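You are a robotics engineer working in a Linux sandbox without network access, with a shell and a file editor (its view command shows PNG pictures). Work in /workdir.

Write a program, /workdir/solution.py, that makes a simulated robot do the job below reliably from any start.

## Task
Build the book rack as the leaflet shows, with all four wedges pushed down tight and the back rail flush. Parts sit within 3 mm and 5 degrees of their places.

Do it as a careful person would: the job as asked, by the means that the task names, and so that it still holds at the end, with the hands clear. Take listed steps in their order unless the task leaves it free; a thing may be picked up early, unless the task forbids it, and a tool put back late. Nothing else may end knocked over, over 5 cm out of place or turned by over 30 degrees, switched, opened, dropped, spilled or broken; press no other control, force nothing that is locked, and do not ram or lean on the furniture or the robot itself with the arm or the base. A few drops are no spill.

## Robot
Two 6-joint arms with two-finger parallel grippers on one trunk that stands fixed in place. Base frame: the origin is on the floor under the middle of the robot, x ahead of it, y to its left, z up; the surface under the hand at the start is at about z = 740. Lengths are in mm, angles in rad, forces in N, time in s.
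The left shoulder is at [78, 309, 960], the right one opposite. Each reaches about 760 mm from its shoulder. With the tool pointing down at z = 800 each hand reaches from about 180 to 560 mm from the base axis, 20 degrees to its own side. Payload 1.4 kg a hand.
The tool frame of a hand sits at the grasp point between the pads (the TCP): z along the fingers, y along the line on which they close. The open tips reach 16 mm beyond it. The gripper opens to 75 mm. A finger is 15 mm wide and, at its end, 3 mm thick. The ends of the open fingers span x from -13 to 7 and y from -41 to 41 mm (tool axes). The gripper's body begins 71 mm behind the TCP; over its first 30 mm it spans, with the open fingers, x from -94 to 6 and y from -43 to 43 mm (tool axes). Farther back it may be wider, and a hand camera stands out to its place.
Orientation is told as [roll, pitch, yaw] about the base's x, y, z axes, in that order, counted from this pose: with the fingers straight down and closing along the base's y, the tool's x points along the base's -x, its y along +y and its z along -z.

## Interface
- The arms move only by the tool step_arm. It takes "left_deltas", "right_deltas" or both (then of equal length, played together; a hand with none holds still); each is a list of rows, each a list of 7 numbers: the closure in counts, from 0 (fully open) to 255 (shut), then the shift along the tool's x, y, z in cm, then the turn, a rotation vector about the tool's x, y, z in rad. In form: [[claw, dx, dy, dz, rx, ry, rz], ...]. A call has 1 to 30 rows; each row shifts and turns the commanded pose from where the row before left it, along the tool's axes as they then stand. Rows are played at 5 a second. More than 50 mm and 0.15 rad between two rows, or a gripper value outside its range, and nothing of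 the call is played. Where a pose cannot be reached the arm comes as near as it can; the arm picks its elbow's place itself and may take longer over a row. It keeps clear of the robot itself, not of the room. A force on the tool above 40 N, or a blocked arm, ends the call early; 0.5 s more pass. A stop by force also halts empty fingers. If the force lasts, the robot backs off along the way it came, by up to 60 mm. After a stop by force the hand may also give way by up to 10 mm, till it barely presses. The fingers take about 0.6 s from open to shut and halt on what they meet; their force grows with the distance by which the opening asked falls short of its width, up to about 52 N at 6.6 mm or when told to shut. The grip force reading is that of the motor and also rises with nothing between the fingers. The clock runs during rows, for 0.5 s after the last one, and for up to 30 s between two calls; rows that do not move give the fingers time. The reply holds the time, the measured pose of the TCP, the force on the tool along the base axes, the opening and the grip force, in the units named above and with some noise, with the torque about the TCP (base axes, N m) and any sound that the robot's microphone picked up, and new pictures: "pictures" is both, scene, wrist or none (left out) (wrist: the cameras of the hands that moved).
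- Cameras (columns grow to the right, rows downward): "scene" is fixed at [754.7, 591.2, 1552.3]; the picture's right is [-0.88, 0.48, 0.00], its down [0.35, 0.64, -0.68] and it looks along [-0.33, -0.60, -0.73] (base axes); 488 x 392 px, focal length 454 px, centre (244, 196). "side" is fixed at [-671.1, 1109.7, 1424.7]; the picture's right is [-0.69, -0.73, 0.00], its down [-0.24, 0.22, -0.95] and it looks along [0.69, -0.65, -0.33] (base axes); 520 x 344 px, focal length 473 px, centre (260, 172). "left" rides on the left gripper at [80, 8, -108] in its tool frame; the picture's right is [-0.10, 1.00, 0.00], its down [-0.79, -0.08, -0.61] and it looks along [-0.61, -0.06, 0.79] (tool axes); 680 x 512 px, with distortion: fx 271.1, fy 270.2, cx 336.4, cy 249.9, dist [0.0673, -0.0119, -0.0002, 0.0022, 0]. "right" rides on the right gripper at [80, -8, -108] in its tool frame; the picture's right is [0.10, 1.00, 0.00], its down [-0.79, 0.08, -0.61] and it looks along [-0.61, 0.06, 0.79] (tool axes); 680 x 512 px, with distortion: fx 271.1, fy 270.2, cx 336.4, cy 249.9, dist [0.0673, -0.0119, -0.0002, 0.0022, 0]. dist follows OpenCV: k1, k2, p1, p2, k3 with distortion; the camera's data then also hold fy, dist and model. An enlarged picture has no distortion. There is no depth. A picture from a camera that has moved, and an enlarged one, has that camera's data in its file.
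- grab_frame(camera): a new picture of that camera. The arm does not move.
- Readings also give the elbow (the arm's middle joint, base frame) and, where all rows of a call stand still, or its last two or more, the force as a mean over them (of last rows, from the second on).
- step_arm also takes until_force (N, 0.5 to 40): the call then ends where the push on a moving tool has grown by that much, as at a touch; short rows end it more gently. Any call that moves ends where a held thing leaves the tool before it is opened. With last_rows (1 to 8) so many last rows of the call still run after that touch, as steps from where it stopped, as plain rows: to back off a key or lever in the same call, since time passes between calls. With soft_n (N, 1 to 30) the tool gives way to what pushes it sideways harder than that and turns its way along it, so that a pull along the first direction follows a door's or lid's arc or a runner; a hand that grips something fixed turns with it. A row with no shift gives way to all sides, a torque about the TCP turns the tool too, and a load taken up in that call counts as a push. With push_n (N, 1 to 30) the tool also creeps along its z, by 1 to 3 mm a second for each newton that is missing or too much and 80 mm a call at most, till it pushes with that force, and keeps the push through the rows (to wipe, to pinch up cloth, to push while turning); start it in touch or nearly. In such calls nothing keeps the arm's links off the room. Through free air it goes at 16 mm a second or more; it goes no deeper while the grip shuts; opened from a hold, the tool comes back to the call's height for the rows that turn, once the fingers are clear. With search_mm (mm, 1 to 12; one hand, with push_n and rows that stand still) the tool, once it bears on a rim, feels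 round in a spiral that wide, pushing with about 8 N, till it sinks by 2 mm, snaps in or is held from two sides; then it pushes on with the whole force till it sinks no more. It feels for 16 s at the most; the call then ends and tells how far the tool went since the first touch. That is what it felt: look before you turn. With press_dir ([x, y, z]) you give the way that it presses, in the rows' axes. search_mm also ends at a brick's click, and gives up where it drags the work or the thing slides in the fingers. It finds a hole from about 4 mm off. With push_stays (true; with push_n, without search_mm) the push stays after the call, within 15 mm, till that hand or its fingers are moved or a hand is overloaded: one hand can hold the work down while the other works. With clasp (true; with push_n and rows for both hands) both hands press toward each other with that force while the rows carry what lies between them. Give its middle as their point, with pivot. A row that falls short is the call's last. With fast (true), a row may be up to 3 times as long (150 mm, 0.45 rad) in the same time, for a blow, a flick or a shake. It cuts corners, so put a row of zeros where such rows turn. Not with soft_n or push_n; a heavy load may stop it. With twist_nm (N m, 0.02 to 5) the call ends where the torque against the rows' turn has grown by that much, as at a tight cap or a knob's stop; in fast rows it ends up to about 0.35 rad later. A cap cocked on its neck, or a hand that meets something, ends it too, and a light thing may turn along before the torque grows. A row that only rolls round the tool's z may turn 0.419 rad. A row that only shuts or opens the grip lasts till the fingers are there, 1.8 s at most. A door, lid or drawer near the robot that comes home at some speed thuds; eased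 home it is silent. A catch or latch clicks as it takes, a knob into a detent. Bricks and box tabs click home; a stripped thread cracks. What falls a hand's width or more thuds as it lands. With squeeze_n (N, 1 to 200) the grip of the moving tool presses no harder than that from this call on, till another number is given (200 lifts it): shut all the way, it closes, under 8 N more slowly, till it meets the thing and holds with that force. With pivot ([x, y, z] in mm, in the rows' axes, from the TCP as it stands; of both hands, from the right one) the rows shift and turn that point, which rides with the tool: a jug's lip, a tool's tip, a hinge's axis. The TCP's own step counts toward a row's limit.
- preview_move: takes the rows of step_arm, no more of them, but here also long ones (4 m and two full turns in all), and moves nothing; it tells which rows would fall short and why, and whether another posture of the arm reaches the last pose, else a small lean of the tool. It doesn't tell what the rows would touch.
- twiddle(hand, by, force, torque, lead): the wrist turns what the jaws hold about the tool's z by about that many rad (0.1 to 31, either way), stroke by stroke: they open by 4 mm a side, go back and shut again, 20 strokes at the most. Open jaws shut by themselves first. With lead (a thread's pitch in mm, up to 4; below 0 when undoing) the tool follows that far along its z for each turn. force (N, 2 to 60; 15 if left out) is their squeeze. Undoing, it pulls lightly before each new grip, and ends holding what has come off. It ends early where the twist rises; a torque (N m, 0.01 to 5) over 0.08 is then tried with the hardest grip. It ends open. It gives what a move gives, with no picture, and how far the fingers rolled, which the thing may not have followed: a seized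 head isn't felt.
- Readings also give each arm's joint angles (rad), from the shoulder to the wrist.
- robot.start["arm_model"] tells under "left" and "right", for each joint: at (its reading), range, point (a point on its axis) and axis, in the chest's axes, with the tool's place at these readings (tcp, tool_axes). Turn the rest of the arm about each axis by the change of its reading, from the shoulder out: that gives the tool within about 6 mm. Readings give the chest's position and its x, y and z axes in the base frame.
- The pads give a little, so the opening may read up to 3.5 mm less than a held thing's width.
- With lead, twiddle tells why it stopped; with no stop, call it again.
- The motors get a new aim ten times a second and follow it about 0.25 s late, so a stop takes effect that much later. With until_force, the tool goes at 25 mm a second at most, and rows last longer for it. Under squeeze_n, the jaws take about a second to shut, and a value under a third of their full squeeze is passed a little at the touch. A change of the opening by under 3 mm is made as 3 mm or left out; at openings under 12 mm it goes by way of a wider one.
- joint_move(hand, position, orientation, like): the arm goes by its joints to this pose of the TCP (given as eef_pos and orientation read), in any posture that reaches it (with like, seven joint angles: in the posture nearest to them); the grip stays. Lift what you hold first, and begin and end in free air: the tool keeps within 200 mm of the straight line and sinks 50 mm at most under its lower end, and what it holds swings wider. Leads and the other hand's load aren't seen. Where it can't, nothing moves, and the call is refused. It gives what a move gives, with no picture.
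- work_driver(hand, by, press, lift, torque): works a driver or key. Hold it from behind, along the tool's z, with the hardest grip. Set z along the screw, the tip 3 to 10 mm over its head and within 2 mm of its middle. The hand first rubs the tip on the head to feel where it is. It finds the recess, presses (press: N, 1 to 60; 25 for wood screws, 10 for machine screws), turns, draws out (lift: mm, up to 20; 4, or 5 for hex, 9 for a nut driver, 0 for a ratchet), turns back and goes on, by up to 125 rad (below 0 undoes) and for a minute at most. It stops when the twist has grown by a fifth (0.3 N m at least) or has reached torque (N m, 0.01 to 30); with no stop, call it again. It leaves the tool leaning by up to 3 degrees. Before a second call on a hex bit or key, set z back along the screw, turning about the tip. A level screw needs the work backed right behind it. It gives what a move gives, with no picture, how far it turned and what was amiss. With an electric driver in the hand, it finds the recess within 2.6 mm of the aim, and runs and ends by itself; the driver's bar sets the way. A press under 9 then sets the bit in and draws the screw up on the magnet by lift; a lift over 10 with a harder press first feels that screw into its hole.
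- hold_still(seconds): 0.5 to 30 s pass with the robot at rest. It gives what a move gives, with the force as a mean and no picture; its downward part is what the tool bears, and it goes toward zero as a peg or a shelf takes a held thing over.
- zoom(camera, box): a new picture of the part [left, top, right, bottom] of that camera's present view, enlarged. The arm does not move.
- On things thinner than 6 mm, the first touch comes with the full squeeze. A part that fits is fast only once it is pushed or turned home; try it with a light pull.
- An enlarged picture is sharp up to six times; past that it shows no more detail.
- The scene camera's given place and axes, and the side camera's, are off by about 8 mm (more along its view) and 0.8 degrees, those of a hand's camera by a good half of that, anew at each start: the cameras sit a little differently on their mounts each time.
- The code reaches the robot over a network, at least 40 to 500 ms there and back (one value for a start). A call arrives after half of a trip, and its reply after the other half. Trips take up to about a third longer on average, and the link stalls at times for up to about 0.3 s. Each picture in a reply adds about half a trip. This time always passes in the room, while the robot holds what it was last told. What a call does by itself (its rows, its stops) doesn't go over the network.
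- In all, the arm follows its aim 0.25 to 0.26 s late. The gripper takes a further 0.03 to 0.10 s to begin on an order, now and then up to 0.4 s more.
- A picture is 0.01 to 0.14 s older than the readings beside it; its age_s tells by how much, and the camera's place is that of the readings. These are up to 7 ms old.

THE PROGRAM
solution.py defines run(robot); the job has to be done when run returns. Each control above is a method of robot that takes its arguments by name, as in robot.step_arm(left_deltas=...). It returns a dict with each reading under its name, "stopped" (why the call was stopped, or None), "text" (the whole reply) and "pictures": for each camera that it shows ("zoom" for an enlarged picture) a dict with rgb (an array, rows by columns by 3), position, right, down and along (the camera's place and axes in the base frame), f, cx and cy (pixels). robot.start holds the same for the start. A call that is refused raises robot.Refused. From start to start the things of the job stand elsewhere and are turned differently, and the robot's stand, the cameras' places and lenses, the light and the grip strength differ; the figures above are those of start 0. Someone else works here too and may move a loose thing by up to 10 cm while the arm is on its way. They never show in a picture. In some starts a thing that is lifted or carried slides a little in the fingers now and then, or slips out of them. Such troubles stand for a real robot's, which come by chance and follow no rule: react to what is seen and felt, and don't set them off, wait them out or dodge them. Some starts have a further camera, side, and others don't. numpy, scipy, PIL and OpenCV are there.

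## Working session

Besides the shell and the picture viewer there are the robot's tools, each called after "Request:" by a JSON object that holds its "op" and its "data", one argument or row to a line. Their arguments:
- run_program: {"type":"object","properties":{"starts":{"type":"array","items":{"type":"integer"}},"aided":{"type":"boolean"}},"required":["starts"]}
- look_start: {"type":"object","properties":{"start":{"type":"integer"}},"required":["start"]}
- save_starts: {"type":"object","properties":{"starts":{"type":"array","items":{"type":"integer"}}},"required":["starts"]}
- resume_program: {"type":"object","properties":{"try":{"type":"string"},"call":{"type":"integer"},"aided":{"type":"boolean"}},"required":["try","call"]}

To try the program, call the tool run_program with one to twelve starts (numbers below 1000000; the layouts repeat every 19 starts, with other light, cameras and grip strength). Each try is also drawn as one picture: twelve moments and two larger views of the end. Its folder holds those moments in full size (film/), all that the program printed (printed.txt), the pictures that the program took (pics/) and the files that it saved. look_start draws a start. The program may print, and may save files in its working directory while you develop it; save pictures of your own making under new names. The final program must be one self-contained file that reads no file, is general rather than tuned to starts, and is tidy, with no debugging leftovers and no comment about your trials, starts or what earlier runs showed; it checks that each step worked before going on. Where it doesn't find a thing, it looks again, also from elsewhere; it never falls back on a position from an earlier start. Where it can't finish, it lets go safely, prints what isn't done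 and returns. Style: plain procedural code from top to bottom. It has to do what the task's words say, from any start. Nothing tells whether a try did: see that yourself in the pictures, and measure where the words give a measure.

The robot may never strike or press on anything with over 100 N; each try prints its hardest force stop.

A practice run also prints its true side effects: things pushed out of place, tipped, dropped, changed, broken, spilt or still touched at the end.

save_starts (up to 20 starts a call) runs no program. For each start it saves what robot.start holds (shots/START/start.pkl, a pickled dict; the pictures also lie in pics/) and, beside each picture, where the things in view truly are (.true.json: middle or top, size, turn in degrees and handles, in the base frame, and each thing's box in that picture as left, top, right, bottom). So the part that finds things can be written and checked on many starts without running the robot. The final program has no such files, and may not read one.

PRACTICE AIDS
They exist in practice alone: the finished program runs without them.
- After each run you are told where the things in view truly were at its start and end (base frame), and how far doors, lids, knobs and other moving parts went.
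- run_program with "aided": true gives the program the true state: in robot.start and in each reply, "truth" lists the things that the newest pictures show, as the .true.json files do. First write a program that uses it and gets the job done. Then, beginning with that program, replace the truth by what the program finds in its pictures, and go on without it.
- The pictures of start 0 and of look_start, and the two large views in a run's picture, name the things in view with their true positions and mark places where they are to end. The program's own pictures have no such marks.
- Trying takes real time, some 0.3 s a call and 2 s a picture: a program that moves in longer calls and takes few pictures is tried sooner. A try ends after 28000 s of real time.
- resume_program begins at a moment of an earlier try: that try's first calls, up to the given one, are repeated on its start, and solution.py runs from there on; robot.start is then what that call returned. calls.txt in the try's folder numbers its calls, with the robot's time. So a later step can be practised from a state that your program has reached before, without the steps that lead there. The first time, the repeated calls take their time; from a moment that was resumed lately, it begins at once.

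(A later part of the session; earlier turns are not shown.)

View /workdir/pics/m.png

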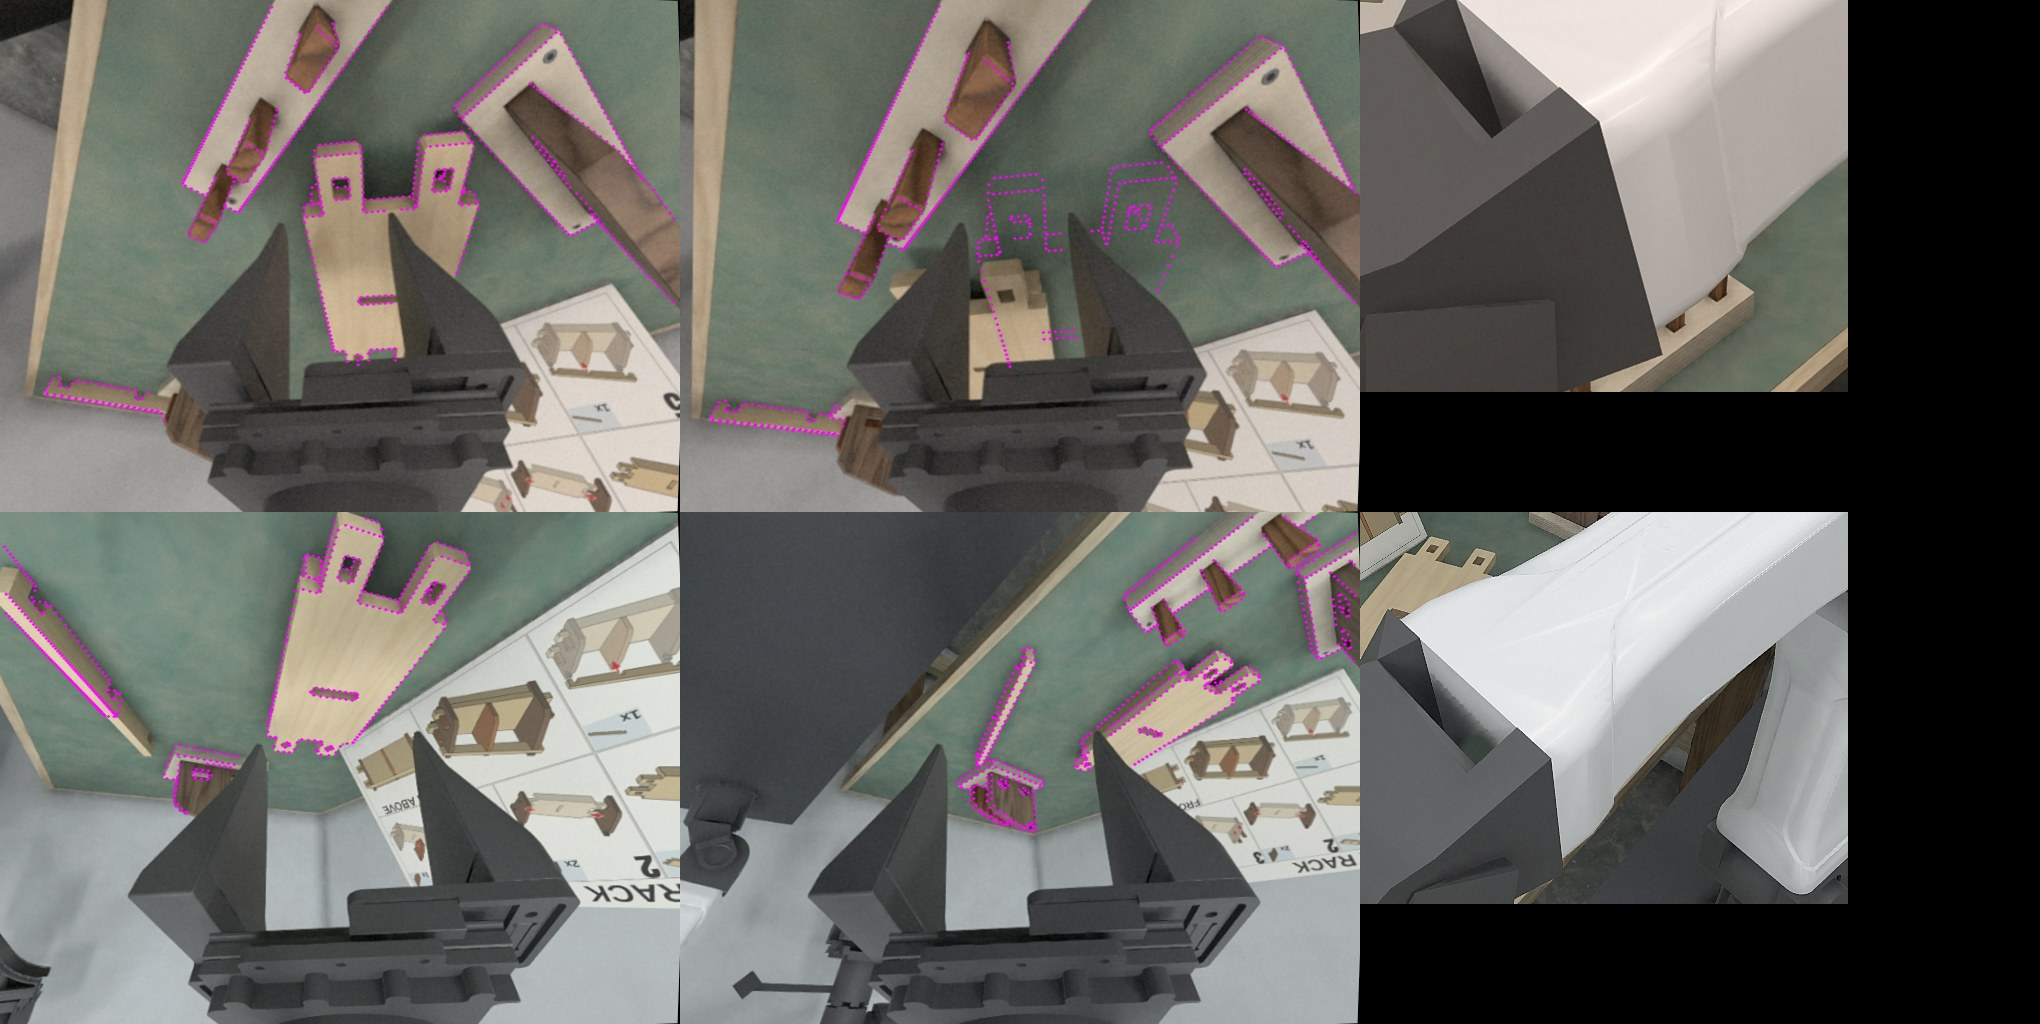

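```bash
cd /workdir; for s in 100 102 104 112 113 115 116 117 120; do echo "== $s"; awk '/CHECKPOINT fit the right end/{f=1} !f' runs/028_start$s/dev.txt | grep ' in \[\| home \| left \[' | cut -d' ' -f3- | tr -s ' ' | awk '{printf "%s; ", $0} /left/{print ""}' | tr -d '[]' | awk '{gsub(/ +/," ");print}'; done; echo; for s in 100 102 104 112 113 115 116 117 120; do awk '/CHECKPOINT fit the right end/{f=1} /CHECKPOINT fit the left front/{f=0} f' runs/028_start$s/dev.txt | grep ' in \[\|pressed' | tr -d '[]' | awk '$3=="in"{printf "in %s ",$6} $3=="pressed"{printf "p%s %s | ",$4,$7} END{print ""}'; done
```

```text
== 100
settle left -0.03 0.32 -0.62 -0.17 -0.05 -0.06 3.41 0.47; 
settle left -0.09 -0.23 0.08 -0.02 0.03 0.01 1.73 0.21; 
settle left -0. 0.28 -0.17 0. 0.09 -0.14 1.54 0.2 ; 
settle left 0.07 0.03 0.07 -0.09 0.01 -0.07 0.72 0.14; 
in 0.12 154.15 0.53 2.3 -0.49 -0.46; home 0.37 118.99 0.32 -1.22 -0. -0.41; home 0.39 117.78 0.3 1. -0.06 0.07; left 0.47 118.86 0.14 0.21 -0.19 0.16; 
in 0.23 -149.02 -0.31 -0.78 -0.02 -0.19; home -0.13 -118.64 -0.73 -1.29 0.96 -0.25; left 0.39 -118.1 0.04 -0.14 -0.18 -0.13; 
== 102
settle left 0.01 0.48 -0.82 0.26 -0.06 -0.29 3.15 0.34; 
settle left -0.01 -0.05 -0.07 -0.04 0.04 -0.14 1.07 0.23; 
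settle left 0.06 0.29 -0.22 0.11 -0.46 -0.21 1.99 0.59; 
settle left -0.02 0.03 -0.07 0.1 -0.17 0.02 0.34 0.19; 
settle left 0.3 -0.85 0.28 -0.25 0.3 0.52 3.38 0.87; 
settle left -0.04 -0.29 0.01 -0.15 -0.05 0.07 1.96 0.44; 
settle left -0.14 0. -0.14 0.12 -0.09 -0.04 0.79 0.1 ; 
in 0.64 159.65 0.72 2.87 -0.51 0.59; settle left 0.13 -0.05 0.09 -0.16 0.12 0.06 0.31 0.15; 
in 0.38 154.83 0.47 2.13 -0.48 -0.09; home 0.65 127.1 0.24 -0.17 -0.06 0. ; home 0.48 121.67 0.33 0.97 -0.01 0.35; home 0.58 118.28 0.3 0.8 -0.11 0.56; left 0.19 118.21 0.16 0.09 -0.22 0.35; 
in 0.09 -159.16 0.52 -2.89 -0.32 0.09; in 0.7 -161.89 0.52 -2.93 -0.45 0.01; in 0.49 -153.54 0.46 -2. -0.3 0.31; home 0.17 -117.43 0.29 0.34 0.06 -0.14; left 0.67 -117.89 0.02 -0.01 -0.2 -0.09; 
== 104
settle left -0.23 0.17 -0.62 0.04 0.21 0.15 4.14 0.59; 
settle left -0.15 0.06 -0.17 -0.07 0.13 -0.01 1.91 0.27; 
settle left 0.05 -0.13 -0.15 -0.23 -0.18 0.11 2.75 0.53; 
settle left 0.21 0.08 -0.07 0.11 0.13 -0.19 0.74 0.4 ; 
settle left 0.12 0.34 -0.52 0.2 -0.08 -0.04 1.92 0.23; 
settle left 0.03 0.19 0.1 -0.07 0.15 0.14 2.24 0.29; 
settle left -0.13 -0.06 -0.52 0.24 0.07 0.03 3.71 0.38; 
settle left 0.13 -0.35 -0.03 0.08 -0.51 0.03 3.47 0.66; 
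settle left 0.15 -0.42 0.38 -0.1 0.13 -0.09 1.61 0.29; 
settle left -0.09 -0.31 0.31 -0.38 -0.1 0.1 0.92 0.44; 
in 0.35 143.3 0.14 -0.35 -0.25 0.38; home 0.18 128.17 0.18 -0.62 0.01 -1.57; home 0.17 128.64 0.31 1.15 -0.06 -0.63; home 0.29 126.76 0.26 -0.14 0.03 -0.81; left 0.47 128. 0.05 0.35 -0.02 -0.05; 
settle left -0.03 0.27 -0.53 0.5 0.01 0.1 0.83 0.22; 
home -1.55 116.19 0.14 -0.74 0.91 1.4 ; left -0.23 116.14 -0.46 -1.66 0.06 0.21; 
in 0.22 -154.1 0.47 -1.73 -0.08 0.04; home 0.87 -123.65 0.24 0.9 0.06 0.21; home 0.75 -118.45 0.18 -1.06 0. -0.02; left 0.41 -118.33 0.07 0.02 -0.22 -0.15; 
== 112
settle left -0.17 0.29 -0.7 0.28 -0.11 -0.26 2.92 0.2 ; 
settle left 0.06 -0.05 -0.28 0.03 0.19 -0.01 2.38 0.35; 
settle left -0.03 -0.1 0.39 -0.28 0.07 0.03 1.48 0.1 ; 
settle left -0.06 0.16 -0.33 -0.14 -0.18 -0.08 2.22 0.39; 
settle left 0.1 0.11 0.02 0.11 0. 0.17 1.75 0.26; 
settle left 0.07 0.08 -0.13 0.18 -0.05 -0.1 0.74 0.23; 
settle left 0.14 -0.23 0.05 0.03 -0.01 0.33 1.55 0.28; 
settle left -0.06 -0.39 -0.05 0.03 -0.15 -0.04 2.78 0.41; 
settle left 0. -0.19 0.4 -0.18 -0.27 -0.23 1.79 0.37; 
in 0.85 143.69 -0.04 -0.11 -0.38 -0.62; home 0.74 119.42 0.12 1.15 -0.07 0.25; home 0.52 118.5 0.14 -1.05 0.08 0.39; left 0.91 117.63 -0.31 -1.1 -0.06 -0.09; 
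in 0.67 -149.68 0.83 -1.23 -0.37 -0.85; home -1.28 -118.65 -0.88 -1.49 1.86 -0.17; left 0.45 -118.58 0.09 -0.04 -0.15 -0.32; 
== 113
settle left -0.04 0.2 -0.35 -0.15 0.01 -0.07 2.36 0.3 ; 
settle left -0.09 0.33 -0.6 0.36 0.03 -0.06 1.56 0.1 ; 
settle left -0.15 -0. -0.19 0.02 -0.06 -0.12 1.63 0.19; 
settle left -0.11 0.07 -0.02 -0.11 -0.03 -0.04 0.84 0.1 ; 
settle left -0.02 -0.65 0.24 -0.23 -0.1 0.22 2.36 0.7 ; 
settle left 0.2 -0. -0.1 0.14 0.09 -0.02 0.8 0.21; 
in 0.7 149.75 0.47 1.57 -0.3 -0.33; home 0.65 125.86 0.47 0.15 -0.06 0.2 ; home 0.53 118.27 0.56 0.99 -0.15 0.19; left 0.31 118.17 0.26 -0.04 -0.27 0.12; 
in -0.05 -149.58 0.35 -0.74 -0.12 -0.29; home -0.37 -118.12 0.51 -1.13 0.21 -0.21; left 0.7 -118.57 0.06 0.07 -0.23 -0.12; 
== 115
settle left -0.11 0.2 -0.77 -0.22 -0.11 -0.02 4.93 0.8 ; 
settle left 0.04 0.05 0.28 -0.19 0.02 -0.06 1.81 0.17; 
settle left 0.1 0.17 -0.56 0.44 0.39 0.05 1.34 0.4 ; 
settle left 0.09 -0. 0.43 -0.39 0.11 -0.07 1.71 0.15; 
settle left -0.09 -0.13 0.13 -0.21 -0.34 -0.35 0.82 0.47; 
settle left -0.16 -0.27 -0.02 0.18 -0.23 -0.05 1.46 0.2 ; 
settle left -0.03 -0.22 -0. -0.09 0.21 0.04 1.85 0.39; 
settle left -0.07 0.03 0.1 -0.12 -0.04 -0.09 0.75 0.05; 
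in 0.59 149.64 0.41 0.87 -0.22 0.1 ; home 0.72 121.43 0.39 0.01 -0.02 0.12; home 0.15 118.12 0.36 1.07 -0.16 0.04; left -0.1 118.39 0.27 -0.02 -0.15 0.27; 
in 1.16 -147.14 -0.6 -0.88 -0.25 -0.21; home 0.93 -117.89 -0.36 -0.58 -0.01 -0.1 ; left 0.64 -118.33 0.03 0.07 -0.2 -0.09; 
== 116
settle left -0.14 0.25 -0.54 0.34 -0.11 -0.37 1.64 0.21; 
settle left -0.07 -0.08 -0.36 -0.02 0.01 0.19 3.07 0.51; 
settle left 0.01 -0.03 0.08 0.1 -0.02 -0.21 0.62 0.25; 
settle left 0.06 0.09 0.28 -0.19 -0.05 0.22 2.53 0.41; 
settle left 0.11 0.05 0.11 -0.05 0.28 0.23 1.46 0.37; 
settle left 0.04 0.1 -0.17 0.2 -0.09 0.12 1.03 0.2 ; 
settle left 0.04 -0.08 -0.01 -0.16 0.18 -0.08 1.39 0.29; 
settle left -0.09 -0.17 -0.09 0.2 0.1 0.07 1.65 0.24; 
settle left -0.06 -0.22 0.4 -0.3 -0.16 -0.02 0.85 0.18; 
in 0.49 149.9 0.41 1.5 -0.47 0.5 ; home 0.33 132.49 0.38 1.2 -0.14 -0.69; home 0.3 117.82 0.48 0.97 -0.09 0.2 ; left 0.34 117.82 0.26 -0.26 -0.2 0.23; 
in 0.81 -156.09 0.57 -2.54 -0.15 -0.26; home 1.02 -132.6 0.28 -0.27 0.09 -0.16; home 0.85 -117.75 0.33 0.58 0.13 -0.13; left 0.67 -117.66 0.17 0.05 -0.22 -0.04; 
== 117
settle left -0.13 0.08 -0.53 0.1 -0.08 -0.28 3.49 0.49; 
settle left 0.1 0.18 0.14 -0.32 0.29 0.12 1.93 0.31; 
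settle left -0.04 -0.06 0.16 -0.19 -0.2 0.08 0.3 0.22; 
settle left -0.08 0.29 -0.23 -0.03 -0.11 -0.12 1.43 0.16; 
settle left -0.01 -0.35 -0.2 0.3 -0.04 -0.05 2.75 0.26; 
settle left 0.01 -0.33 0.24 -0.33 -0.02 -0.04 1.25 0.42; 
in 1.62 163.99 0.73 4.07 -1.02 -0.37; settle left -0.01 -0.1 0.08 0.11 -0.29 0.28 1.13 0.42; 
in 0.63 151.19 0.79 1.06 -0.78 1.06; home 0.36 127.8 0.75 1.13 -0.36 0.14; home 0.24 125.27 1. -0.34 -0.09 -0.76; home 0.4 116.57 0.87 -0.57 -0.19 -0.48; left 0.43 118.74 -0.27 0.24 -0.06 0.37; 
in 0.4 -146.86 0.12 -0.78 -0.33 -0.2 ; home 0.38 -117.69 0.42 0.35 0.03 0.02; left 0.74 -117.49 0.07 0.13 -0.23 0.02; 
== 120
settle left 0.08 0.35 -0.52 0.19 0.13 0.22 1.46 0.16; 
settle left 0.02 -0.11 -0.52 0.38 -0.07 -0.16 3.53 0.34; 
settle left 0.04 -0.23 0.57 -0.73 0.15 -0.11 0.5 0.42; 
in -0.05 148.17 0.5 1.23 -0.35 -0.2 ; home 0.64 128.59 0.51 -0.58 -0.14 0.1 ; home -0.04 118.58 0.56 1. -0.14 0.24; left -0.15 118.61 0.25 -0.01 -0.25 0.19; 
in 0.55 -154.03 0.25 -2.12 -0.26 -0.46; home 0.31 -126.53 0.23 0.8 -0.01 0.32; home 0.54 -118.33 0.22 -1.24 -0.03 -0.18; left 0.56 -118.5 0.1 0.06 -0.23 -0.11; 

in -24.84 p17 4.52 | in -20.06 p17 5.08 | in -23.52 p17 4.43 | in -21.52 p17 4.16 | 
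in -23.97 p17 4.39 | in -20.34 p17 4.28 | in -20.8 p17 4.1 | in -21.39 p17 4.45 | 
in -24.6 p17 4.05 | in -24.49 p17 4.09 | in -25.05 p17 4.1 | in -23.31 p17 3.44 | 
in -21.49 p17 4.68 | in -18.76 p17 5.09 | in -21.8 p17 4.44 | in -23.1 p17 5.01 | 
in -21.84 p17 4.38 | in -19.89 p17 5.48 | in -19.41 p17 5.34 | in -21.93 p17 4.69 | 
in -23. p17 4.28 | in -20.8 p17 5.15 | in -22.5 p17 4.57 | in -21.47 p17 4.8 | 
in -21.63 p17 4.54 | in -20.13 p17 4.77 | in -21.64 p17 4.5 | in -21.63 p17 4.3 | 
in 0.18 in -24.81 p17 4.13 | in -20.57 p17 4.09 | in -20.54 p17 4.39 | in -20.01 p17 3.96 | 
in -23.21 p17 5.76 | in -20.4 p17 4.68 | in -25.61 p17 4.09 | in -24.01 p17 4.31 | 
```

```bash
cd /workdir; wc -l src/*.py; cat src/a_*.py src/b_*.py src/c_*.py
```

```text
  204 src/a_geo.py
   44 src/b_arm.py
  131 src/c_filter.py
  358 src/d_vision.py
  251 src/e_motion.py
   87 src/f_steps.py
   95 src/g_hands.py
  305 src/h_steps.py
  111 src/i_run.py
 1586 total
"""Builds the book rack: shelf, two end boards, four wedges, divider, back rail.

The arms are soft and their readings are some degrees off, so a Kalman filter holds the pose of every
part, camera and arm. Each picture corrects it by matching the edges of the parts' known shapes.
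Lengths are in mm. A pose is a 4 x 4 matrix, a twist is (shift, rotation vector).
"""
from itertools import product

import cv2
import numpy as np
from numpy.linalg import inv, norm, solve
from scipy.spatial.transform import Rotation

cv2.setNumThreads(1)

TABLE = 740.0
DEG = np.pi / 180
HANDS = ("left", "right")
SIDE = {"left": 1, "right": -1}
OTHER = {"left": "right", "right": "left"}


class Trouble(Exception):
    """A step did not work out."""


# ---------------------------------------------------------------- poses

def pose(axes, place):
    M = np.eye(4)
    M[:3, :3], M[:3, 3] = axes, place
    return M


def shift(x=0.0, y=0.0, z=0.0):
    return pose(np.eye(3), (x, y, z))


def turn(x=0.0, y=0.0, z=0.0):
    """The pose of a rotation vector given in degrees."""
    return expo(np.array([0, 0, 0, x, y, z]) * DEG)


def skew(w):
    return np.array([[0, -w[2], w[1]], [w[2], 0, -w[0]], [-w[1], w[0], 0]])


def expo(twist):
    a, W = norm(twist[3:]) + 1e-5, skew(twist[3:])
    b, c = (1 - np.cos(a)) / a ** 2, (a - np.sin(a)) / a ** 3
    return pose(cv2.Rodrigues(np.array(twist[3:], float))[0], (np.eye(3) + b * W + c * W @ W) @ twist[:3])


def rotvec(M):
    return Rotation.from_matrix(M[:3, :3]).as_rotvec()


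def twist_of(M):
    w = rotvec(M)
    W = skew(w)
    return np.r_[(np.eye(3) - W / 2 + W @ W / 12) @ M[:3, 3], w]


def adjoint(M):
    A = np.zeros((6, 6))
    A[:3, :3] = A[3:, 3:] = M[:3, :3]
    A[:3, 3:] = skew(M[:3, 3]) @ M[:3, :3]
    return A


def apply(M, points):
    return np.asarray(points) @ M[:3, :3].T + M[:3, 3]


def blend(A, B, share):
    """The pose that lies this share of the straight way from A to B."""
    axes = A[:3, :3] @ Rotation.from_rotvec(share * rotvec(inv(A) @ B)).as_matrix()
    return pose(axes, A[:3, 3] + share * (B[:3, 3] - A[:3, 3]))


def apart(A, B):
    """Distance in mm and angle in degrees between two poses."""
    return norm(A[:3, 3] - B[:3, 3]), norm(rotvec(inv(A) @ B)) / DEG


def yaw_of(M):
    return np.arctan2(-M[0, 1], M[1, 1]) / DEG


# ---------------------------------------------------------------- shapes
# Axes of every part as it sits in the rack: x to the back, y along the shelf, z up from its lowest point.

def loft(*tubes):
    """Faces and edges of a solid. A tube is a row of cross-sections; the first is the outline, the others are holes."""
    outline = tubes[0]
    cap = np.cross(outline[0], np.roll(outline[0], -1, 0)).sum(0)
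    sense = np.sign(cap @ (outline[-1, 0] - outline[0, 0]))
    cap = sense * cap / norm(cap)
    faces = [([t[0] for t in tubes], -cap), ([t[-1] for t in tubes], cap)]
    edges = []
    for t in tubes:
        u = np.roll(t, -1, 1)
        n = sense * np.cross(u[:-1] - t[:-1], t[1:] - t[:-1])
        n /= norm(n, axis=2, keepdims=True)
        for j in range(t.shape[1]):
            normals = [-cap, *n[:, j], cap]
            edges += [(t[i, j], u[i, j], normals[i], normals[i + 1]) for i in range(len(t))]
            for i in range(len(t) - 1):
                faces.append(([np.array([t[i, j], u[i, j], u[i + 1, j], t[i + 1, j]])], n[i, j]))
                edges.append((t[i, j], t[i + 1, j], n[i, j], n[i, j - 1]))
    return faces, edges


def prism(axes, low, high, outline, *holes):
    """An anticlockwise outline in the plane of the first two axes, drawn out along the third."""
    E = np.eye(3)[["xyz".index(a) for a in axes]]
    loops = [outline] + [h[::-1] for h in holes]
    return loft(*[np.array([[(*p, level) for p in loop] for level in (low, high)]) @ E for loop in loops])


def rect(x0, x1, y0, y1):
    return [(x0, y0), (x1, y0), (x1, y1), (x0, y1)]


def block(x0, x1, y0, y1, z0, z1):
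    return prism("xyz", z0, z1, rect(x0, x1, y0, y1))


def shape(solids, boxes=(), wooden=True):
    """Faces hide things, edges are matched in pictures, boxes and the points on the edges serve to keep clear."""
    edges = np.array([e for s in solids for e in s[1]])
    dots = np.vstack([np.linspace(a, b, int(norm(b - a) / 14) + 2) for a, b in edges[:, :2]])
    dots = dots[np.unique(np.round(dots / 5), axis=0, return_index=True)[1]]
    return {"faces": [f for s in solids for f in s[0]], "edges": edges, "dots": dots,
            "boxes": np.array(boxes, float).reshape(-1, 3, 2), "wooden": wooden}


def joined(*placed):
    """One shape out of several, each shifted to its place."""
    solids = [([([loop + M[:3, 3] for loop in loops], n) for loops, n in s["faces"]], s["edges"] + np.outer((1, 1, 0, 0), M[:3, 3]))
              for s, M in placed]
    return shape(solids, np.vstack([s["boxes"] + M[:3, 3:] for s, M in placed]))


def shelf_shape():
    half = [(60, 110), (46, 110), (46, 153.5), (44.5, 155), (19.5, 155), (18, 153.5), (18, 110)]
    end = half + [(-x, y) for x, y in half[::-1]]
    holes = [rect(x - 5.45, x + 5.45, y - 8.25, y + 8.25) for x in (-32, 32) for y in (-131, 131)]
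    plate = prism("xyz", 25, 39, end + [(-x, -y) for x, y in end], rect(-25.5, 25.5, -6.4, 6.4), *holes)
    runners = [block(x - 6, x + 6, -110, 110, 0, 25) for x in (-49.5, 49.5)]
    return shape([plate] + runners, [(-60, 60, -110, 110, 0, 39), (-46, -18, -155, 155, 25, 39), (18, 46, -155, 155, 25, 39)])


def board_shape():
    outline = [(-66, 0), (-39, 0), (-30, 11), (30, 11), (39, 0), (66, 0), (66, 120), (56, 120), (56, 105.7), (42, 105.7), (42, 120),
               (27.5, 120), (-52, 97), (-66, 84)]
    boxes = [(x, 66, -7.5, 7.5, 0, z) for x, z in ((-66, 97), (-45, 104), (-20, 112), (5, 120))]
    return shape([prism("xzy", -7.5, 7.5, outline, rect(17.3, 46.7, 23.7, 40), rect(-46.7, -17.3, 23.7, 40))], boxes)


def divider_shape():
    outline = [(-60, 11), (-25, 11), (-25, 0), (25, 0), (25, 11), (60, 11), (60, 91), (56, 91), (56, 77), (42, 77), (42, 91),
               (27.3, 91), (-45, 69), (-60, 56)]
    return shape([prism("xzy", -6, 6, outline)], [(x, 60, -6, 6, 11, z) for x, z in ((-60, 70), (-35, 81), (0, 91))])


def rail_shape():
    notches = [p for y, w in ((-117.5, 8.5), (0, 6.8), (117.5, 8.5)) for p in ((y - w, 0), (y - w, 14.5), (y + w, 14.5), (y + w, 0))]
    return shape([prism("yzx", -6, 6, [(-139, 0)] + notches + [(139, 0), (139, 28), (-139, 28)])], [(-6, 6, -139, 139, 0, 28)])


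def wedge_shape():
    sizes = [(0, 3.8, 3.45), (1, 4.8, 4.5), (75.1, 4.8, 9.65), (76, 4.8, 9.1)]
    solid = loft(np.array([[(*p, z) for p in rect(-x, x, -y, y)] for z, x, y in sizes]))
    return shape([solid], [(-5, 5, -7, 7, 0, 38), (-5, 5, -10, 10, 38, 76)])


def finger_solid(side, gap=0.0):
    """A finger in the axes of the tool, from its tip to its base."""
    sizes = [(15.92, 1.52, 5.23, 0.46, 2.2), (14.71, -4.81, 5.97, 0.07, 2.88), (0.9, -17.16, 6.31, 0.08, 5.12),
             (-12.29, -28.96, 6.38, 0.85, 7.45), (-20.47, -36.4, 6.47, 1.34, 10.73), (-40.94, -54.78, 6.47, 2.6, 19.38),
             (-49.17, -68.03, 6.51, 3.11, 22.78), (-57, -94, 6.5, 3.5, 23.7), (-71, -94, 6.5, 3.5, 24)]
    return loft(np.array([[(x, side * (y + gap / 2), z) for x, y in rect(*size)] for z, *size in sizes]))


FINGERS = {side: shape([finger_solid(side)]) for side in (1, -1)}
OPEN_FINGERS = shape([finger_solid(1, 75), finger_solid(-1, 75)], wooden=False)
OPEN_FINGERS["edges"] = OPEN_FINGERS["edges"][OPEN_FINGERS["edges"][:, :2, 2].min(1) > -45]
LINK = shape([block(-45, 45, -45, 45, -15, 115)], [(-45, 45, -45, 45, -15, 115)])
PALM_BOXES = [(-94, 6, -43, 43, -101, -66), (-74, -14, -30, 30, -200, -101)]
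PALM = shape([block(*b) for b in PALM_BOXES + [(-14, 94, -12, 12, -122, -94)]], PALM_BOXES)
STAND_BOXES = [(-80, 80, -28, 28, 0, 17.3), (-80, 80, -668.5, -542, 0, 17.3), (-195, -155, -170, 30, 0, 27.3)]
STANDS = shape([block(*b) for b in STAND_BOXES], STAND_BOXES)
SHELF, BOARD, DIVIDER, RAIL = shelf_shape(), board_shape(), divider_shape(), rail_shape()
WEDGE = wedge_shape()
WEDGES = ["wedge %d" % i for i in range(1, 5)]

# The kit as it comes: each part's shape and its place in the stands, counted from under the left board.
KIT = {"left board": (BOARD, shift(0, 0, 6)), "right board": (BOARD, shift(0, -570, 6)), "divider": (DIVIDER, shift(0, -640, 7.5)),
       **{name: (WEDGE, shift(-175, -145 + 50 * i, 4)) for i, name in enumerate(WEDGES)}}
SHAPES = {"shelf": SHELF, "rail": RAIL, **{name: solid for name, (solid, _) in KIT.items()}}
FULL_STANDS = joined((STANDS, np.eye(4)), *KIT.values())


# ---------------------------------------------------------------- arm geometry

JOINTS = [0, 1, 3, 4, 5, 6]
JOINT_POINTS = np.array([[0, 0, 919], [20, 0, 960], [20, 0, 1224], [265, 0, 1284], [304.5, 0, 1210], [265, 0, 1174.7]])
JOINT_AXES = np.array([[0, 0, 1], [0, 1, 0], [0, 1, 0], [0, 1, 0], [-1, 0, 0], [0, 0, -1.0]])
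JOINT_ZERO = np.array([0, 0, 90, 90, 90, 0]) * DEG
JOINT_RANGE = np.array([[-2.58, 3.01], [-1.53, 2.05], [0.035, 3.05], [-1.536, 1.536], [0.035, 3.1], [-2.059, 2.059]])
DOWN = np.diag([-1.0, 1, -1, 1])
UPPER_ARM, FOREARM = 264.0, np.hypot(245, 60)


def forward(hand, q):
    """The tool's pose at these joint angles, each joint's twist, and a point on each joint."""
    M = shift(60, 300 * SIDE[hand])
    twists, points = np.zeros((6, 6)), np.zeros((6, 3))
    for i in range(6):
        axis = JOINT_AXES[i] * (1 if i in (1, 2, 3) else -SIDE[hand])
        points[i], along = apply(M, JOINT_POINTS[i]), M[:3, :3] @ axis
        twists[:, i] = np.r_[skew(points[i]) @ along, along]
        R = cv2.Rodrigues(axis * (q[i] - JOINT_ZERO[i]))[0]
        M = M @ pose(R, JOINT_POINTS[i] - R @ JOINT_POINTS[i])
    return M @ shift(221, 0, 1043.7) @ DOWN, twists, points


def inverse(hand, M):
    """Joint angles for a tool pose, and the room left to stretch the arm, in mm (below 0: out of reach)."""
    wrist = apply(M, (-44, 0, -166.3)) - (60, 300 * SIDE[hand], 960)
    swing = np.arctan2(wrist[1], wrist[0])
    R = (turn(z=-swing / DEG) @ M @ DOWN)[:3, :3]
    pitch, roll, spin = np.arctan2(R[0, 2], R[2, 2]), -np.arcsin(np.clip(R[1, 2], -1, 1)), np.arctan2(R[1, 0], R[1, 1])
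    out, up = np.hypot(*wrist[:2]) - 20 + 74 * np.sin(pitch), wrist[2] + 74 * np.cos(pitch)
    span = np.hypot(out, up)
    bend = np.arccos(np.clip((span ** 2 - UPPER_ARM ** 2 - FOREARM ** 2) / (2 * UPPER_ARM * FOREARM), -1, 1))
    shoulder = np.arctan2(out, up) - np.arctan2(FOREARM * np.sin(bend), UPPER_ARM + FOREARM * np.cos(bend))
    elbow = bend - np.arctan2(245, 60)
    s = SIDE[hand]
    return JOINT_ZERO + [-s * swing, shoulder, elbow, pitch - shoulder - elbow, s * roll, s * spin], UPPER_ARM + FOREARM - span


def reading(reply, hand):
    axes = Rotation.from_euler("xyz", reply[hand + "_orientation"]).as_matrix()
    return pose(axes, reply[hand + "_eef_pos"]) @ DOWN


# ---------------------------------------------------------------- what is known of the world
# Every thing has six unknowns: a pose on its parent, or for an arm the errors of its joint readings.

things = {}
arms = {}
session = {}


def spread(x, y, z, rx, ry, rz):
    """A covariance from standard deviations in mm and degrees."""
    return np.diag([x, y, z, rx * DEG, ry * DEG, rz * DEG]) ** 2


def about(M, cov):
    """A covariance told in the axes of this pose on a thing, in the thing's own axes."""
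    return adjoint(M) @ cov @ adjoint(M).T


def believe(name, cov, **facts):
    """Enters a thing or replaces what is known of it."""
    if name not in things:
        things[name] = {"at": slice(6 * len(things), 6 * len(things) + 6), "parent": None, "shape": None,
                        "play": np.zeros((6, 6))}
        session["cov"] = np.pad(session["cov"], (0, 6))
    things[name].update(facts)
    at = things[name]["at"]
    session["cov"][at, :] = session["cov"][:, at] = 0
    session["cov"][at, at] = cov


def doubt(name, cov, keep=1.0):
    """Adds doubt to a thing, after scaling the old doubt down to this share."""
    at = things[name]["at"]
    session["cov"][at, :] *= keep
    session["cov"][:, at] *= keep
    session["cov"][at, at] += cov


def frame(name):
    """A thing's pose in the room, and how its twist there depends on the unknowns."""
    if name is None:
        return np.eye(4), np.zeros((6, len(session["cov"])))
    if name in HANDS:
        base, J = frame(name + " base")
        M, twists, _ = forward(name, arms[name]["q"] + joint_error(name))
        J[:, things[name + " offset"]["at"]] = J[:, things[name + " slack"]["at"]] = adjoint(base) @ twists
        return base @ M, J
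    M, J = frame(things[name]["parent"])
    M = M @ things[name]["pose"]
    J[:, things[name]["at"]] = adjoint(M)
    return M, J


def where(name):
    return frame(name)[0]


def joint_error(hand):
    return things[hand + " offset"]["angles"] + things[hand + " slack"]["angles"]


def relative(name, origin):
    """A thing's pose as seen from another, and how its own twist depends on the unknowns."""
    (M, J), (C, K) = frame(name), frame(origin)
    return inv(C) @ M, adjoint(inv(M)) @ (J - K)


def correct(name, origin, best, information):
    """Kalman update: the thing stands at this pose as seen from the origin, on evidence of this weight."""
    J = relative(name, origin)[1]
    PJ = session["cov"] @ J.T
    S = J @ PJ
    for _ in range(2):
        step = PJ @ solve(S, twist_of(inv(relative(name, origin)[0]) @ best))
        for t in things.values():
            if "angles" in t:
                t["angles"] = t["angles"] + step[t["at"]]
            else:
                t["pose"] = t["pose"] @ expo(step[t["at"]])
    cov = session["cov"] - PJ @ solve(np.eye(6) + information @ S, information) @ PJ.T
    session["cov"] = (cov + cov.T) / 2


SLACK = np.diag(np.array([0.2, 0.12, 0.15, 0.2, 0.2, 0.2]) * DEG) ** 2


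def note_tool(hand, tool):
    """Takes in a reading of the tool's pose. The farther an arm has moved, the less is left of its passing errors."""
    q = inverse(hand, tool)[0]
    moved = max(0, norm(q - arms[hand]["q"]) - 0.002)
    keep = np.exp(-moved / 0.5 - 0.15 * min(1, moved / 0.01))
    things[hand + " slack"]["angles"] *= keep
    doubt(hand + " slack", SLACK * (1 - keep ** 2), keep)
    arms[hand]["q"] = q


def note(reply):
    for hand in HANDS:
        note_tool(hand, reading(reply, hand))
        arms[hand]["opening"] = reply[hand + "_opening"]
    return reply


def camera_pose(picture):
    u, _, v = np.linalg.svd(np.c_[picture["right"], picture["down"], picture["along"]])
    return pose(u @ v, picture["position"])


def begin(robot):
    """Sets up the arms and cameras from the first readings."""
    things.clear()
    arms.clear()
    start = robot.start
    session.update(robot=robot, cov=np.zeros((0, 0)), dice=np.random.default_rng(0), lenses={})
    for hand in HANDS:
        tool = reading(start, hand)
        arms[hand] = {"q": inverse(hand, tool)[0], "command": tool, "claw": 0, "holds": None,
                      "way": np.zeros(6), "push": np.zeros(6), "lead": np.outer([-1, 1], [0.45, 1.4, 1.2, 1.2, 1.1, 0.8]) * DEG}
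        arms[hand]["aim"] = arms[hand]["q"]
        believe(hand + " base", spread(8, 8, 8, 0.4, 0.4, 0.4), pose=np.eye(4))
        believe(hand + " offset", np.diag(np.array([0.8, 0.8, 0.8, 3.5, 2, 2]) * DEG) ** 2, angles=np.zeros(6))
        believe(hand + " slack", SLACK, angles=np.zeros(6))
        mount = arms[hand]["mount"] = inv(tool) @ camera_pose(start["pictures"][hand])
        believe(hand + " camera", spread(3.5, 3.5, 7, 0.4, 0.4, 0.4), parent=hand, pose=mount)
    for name, picture in start["pictures"].items():
        session["lenses"][name] = {key: picture[key] for key in ("f", "cx", "cy")} | {"size": picture["rgb"].shape[1::-1]}
        if name not in HANDS:
            believe(name + " camera", spread(7, 7, 11, 0.7, 0.7, 0.7), pose=camera_pose(picture))
    note(start)
```

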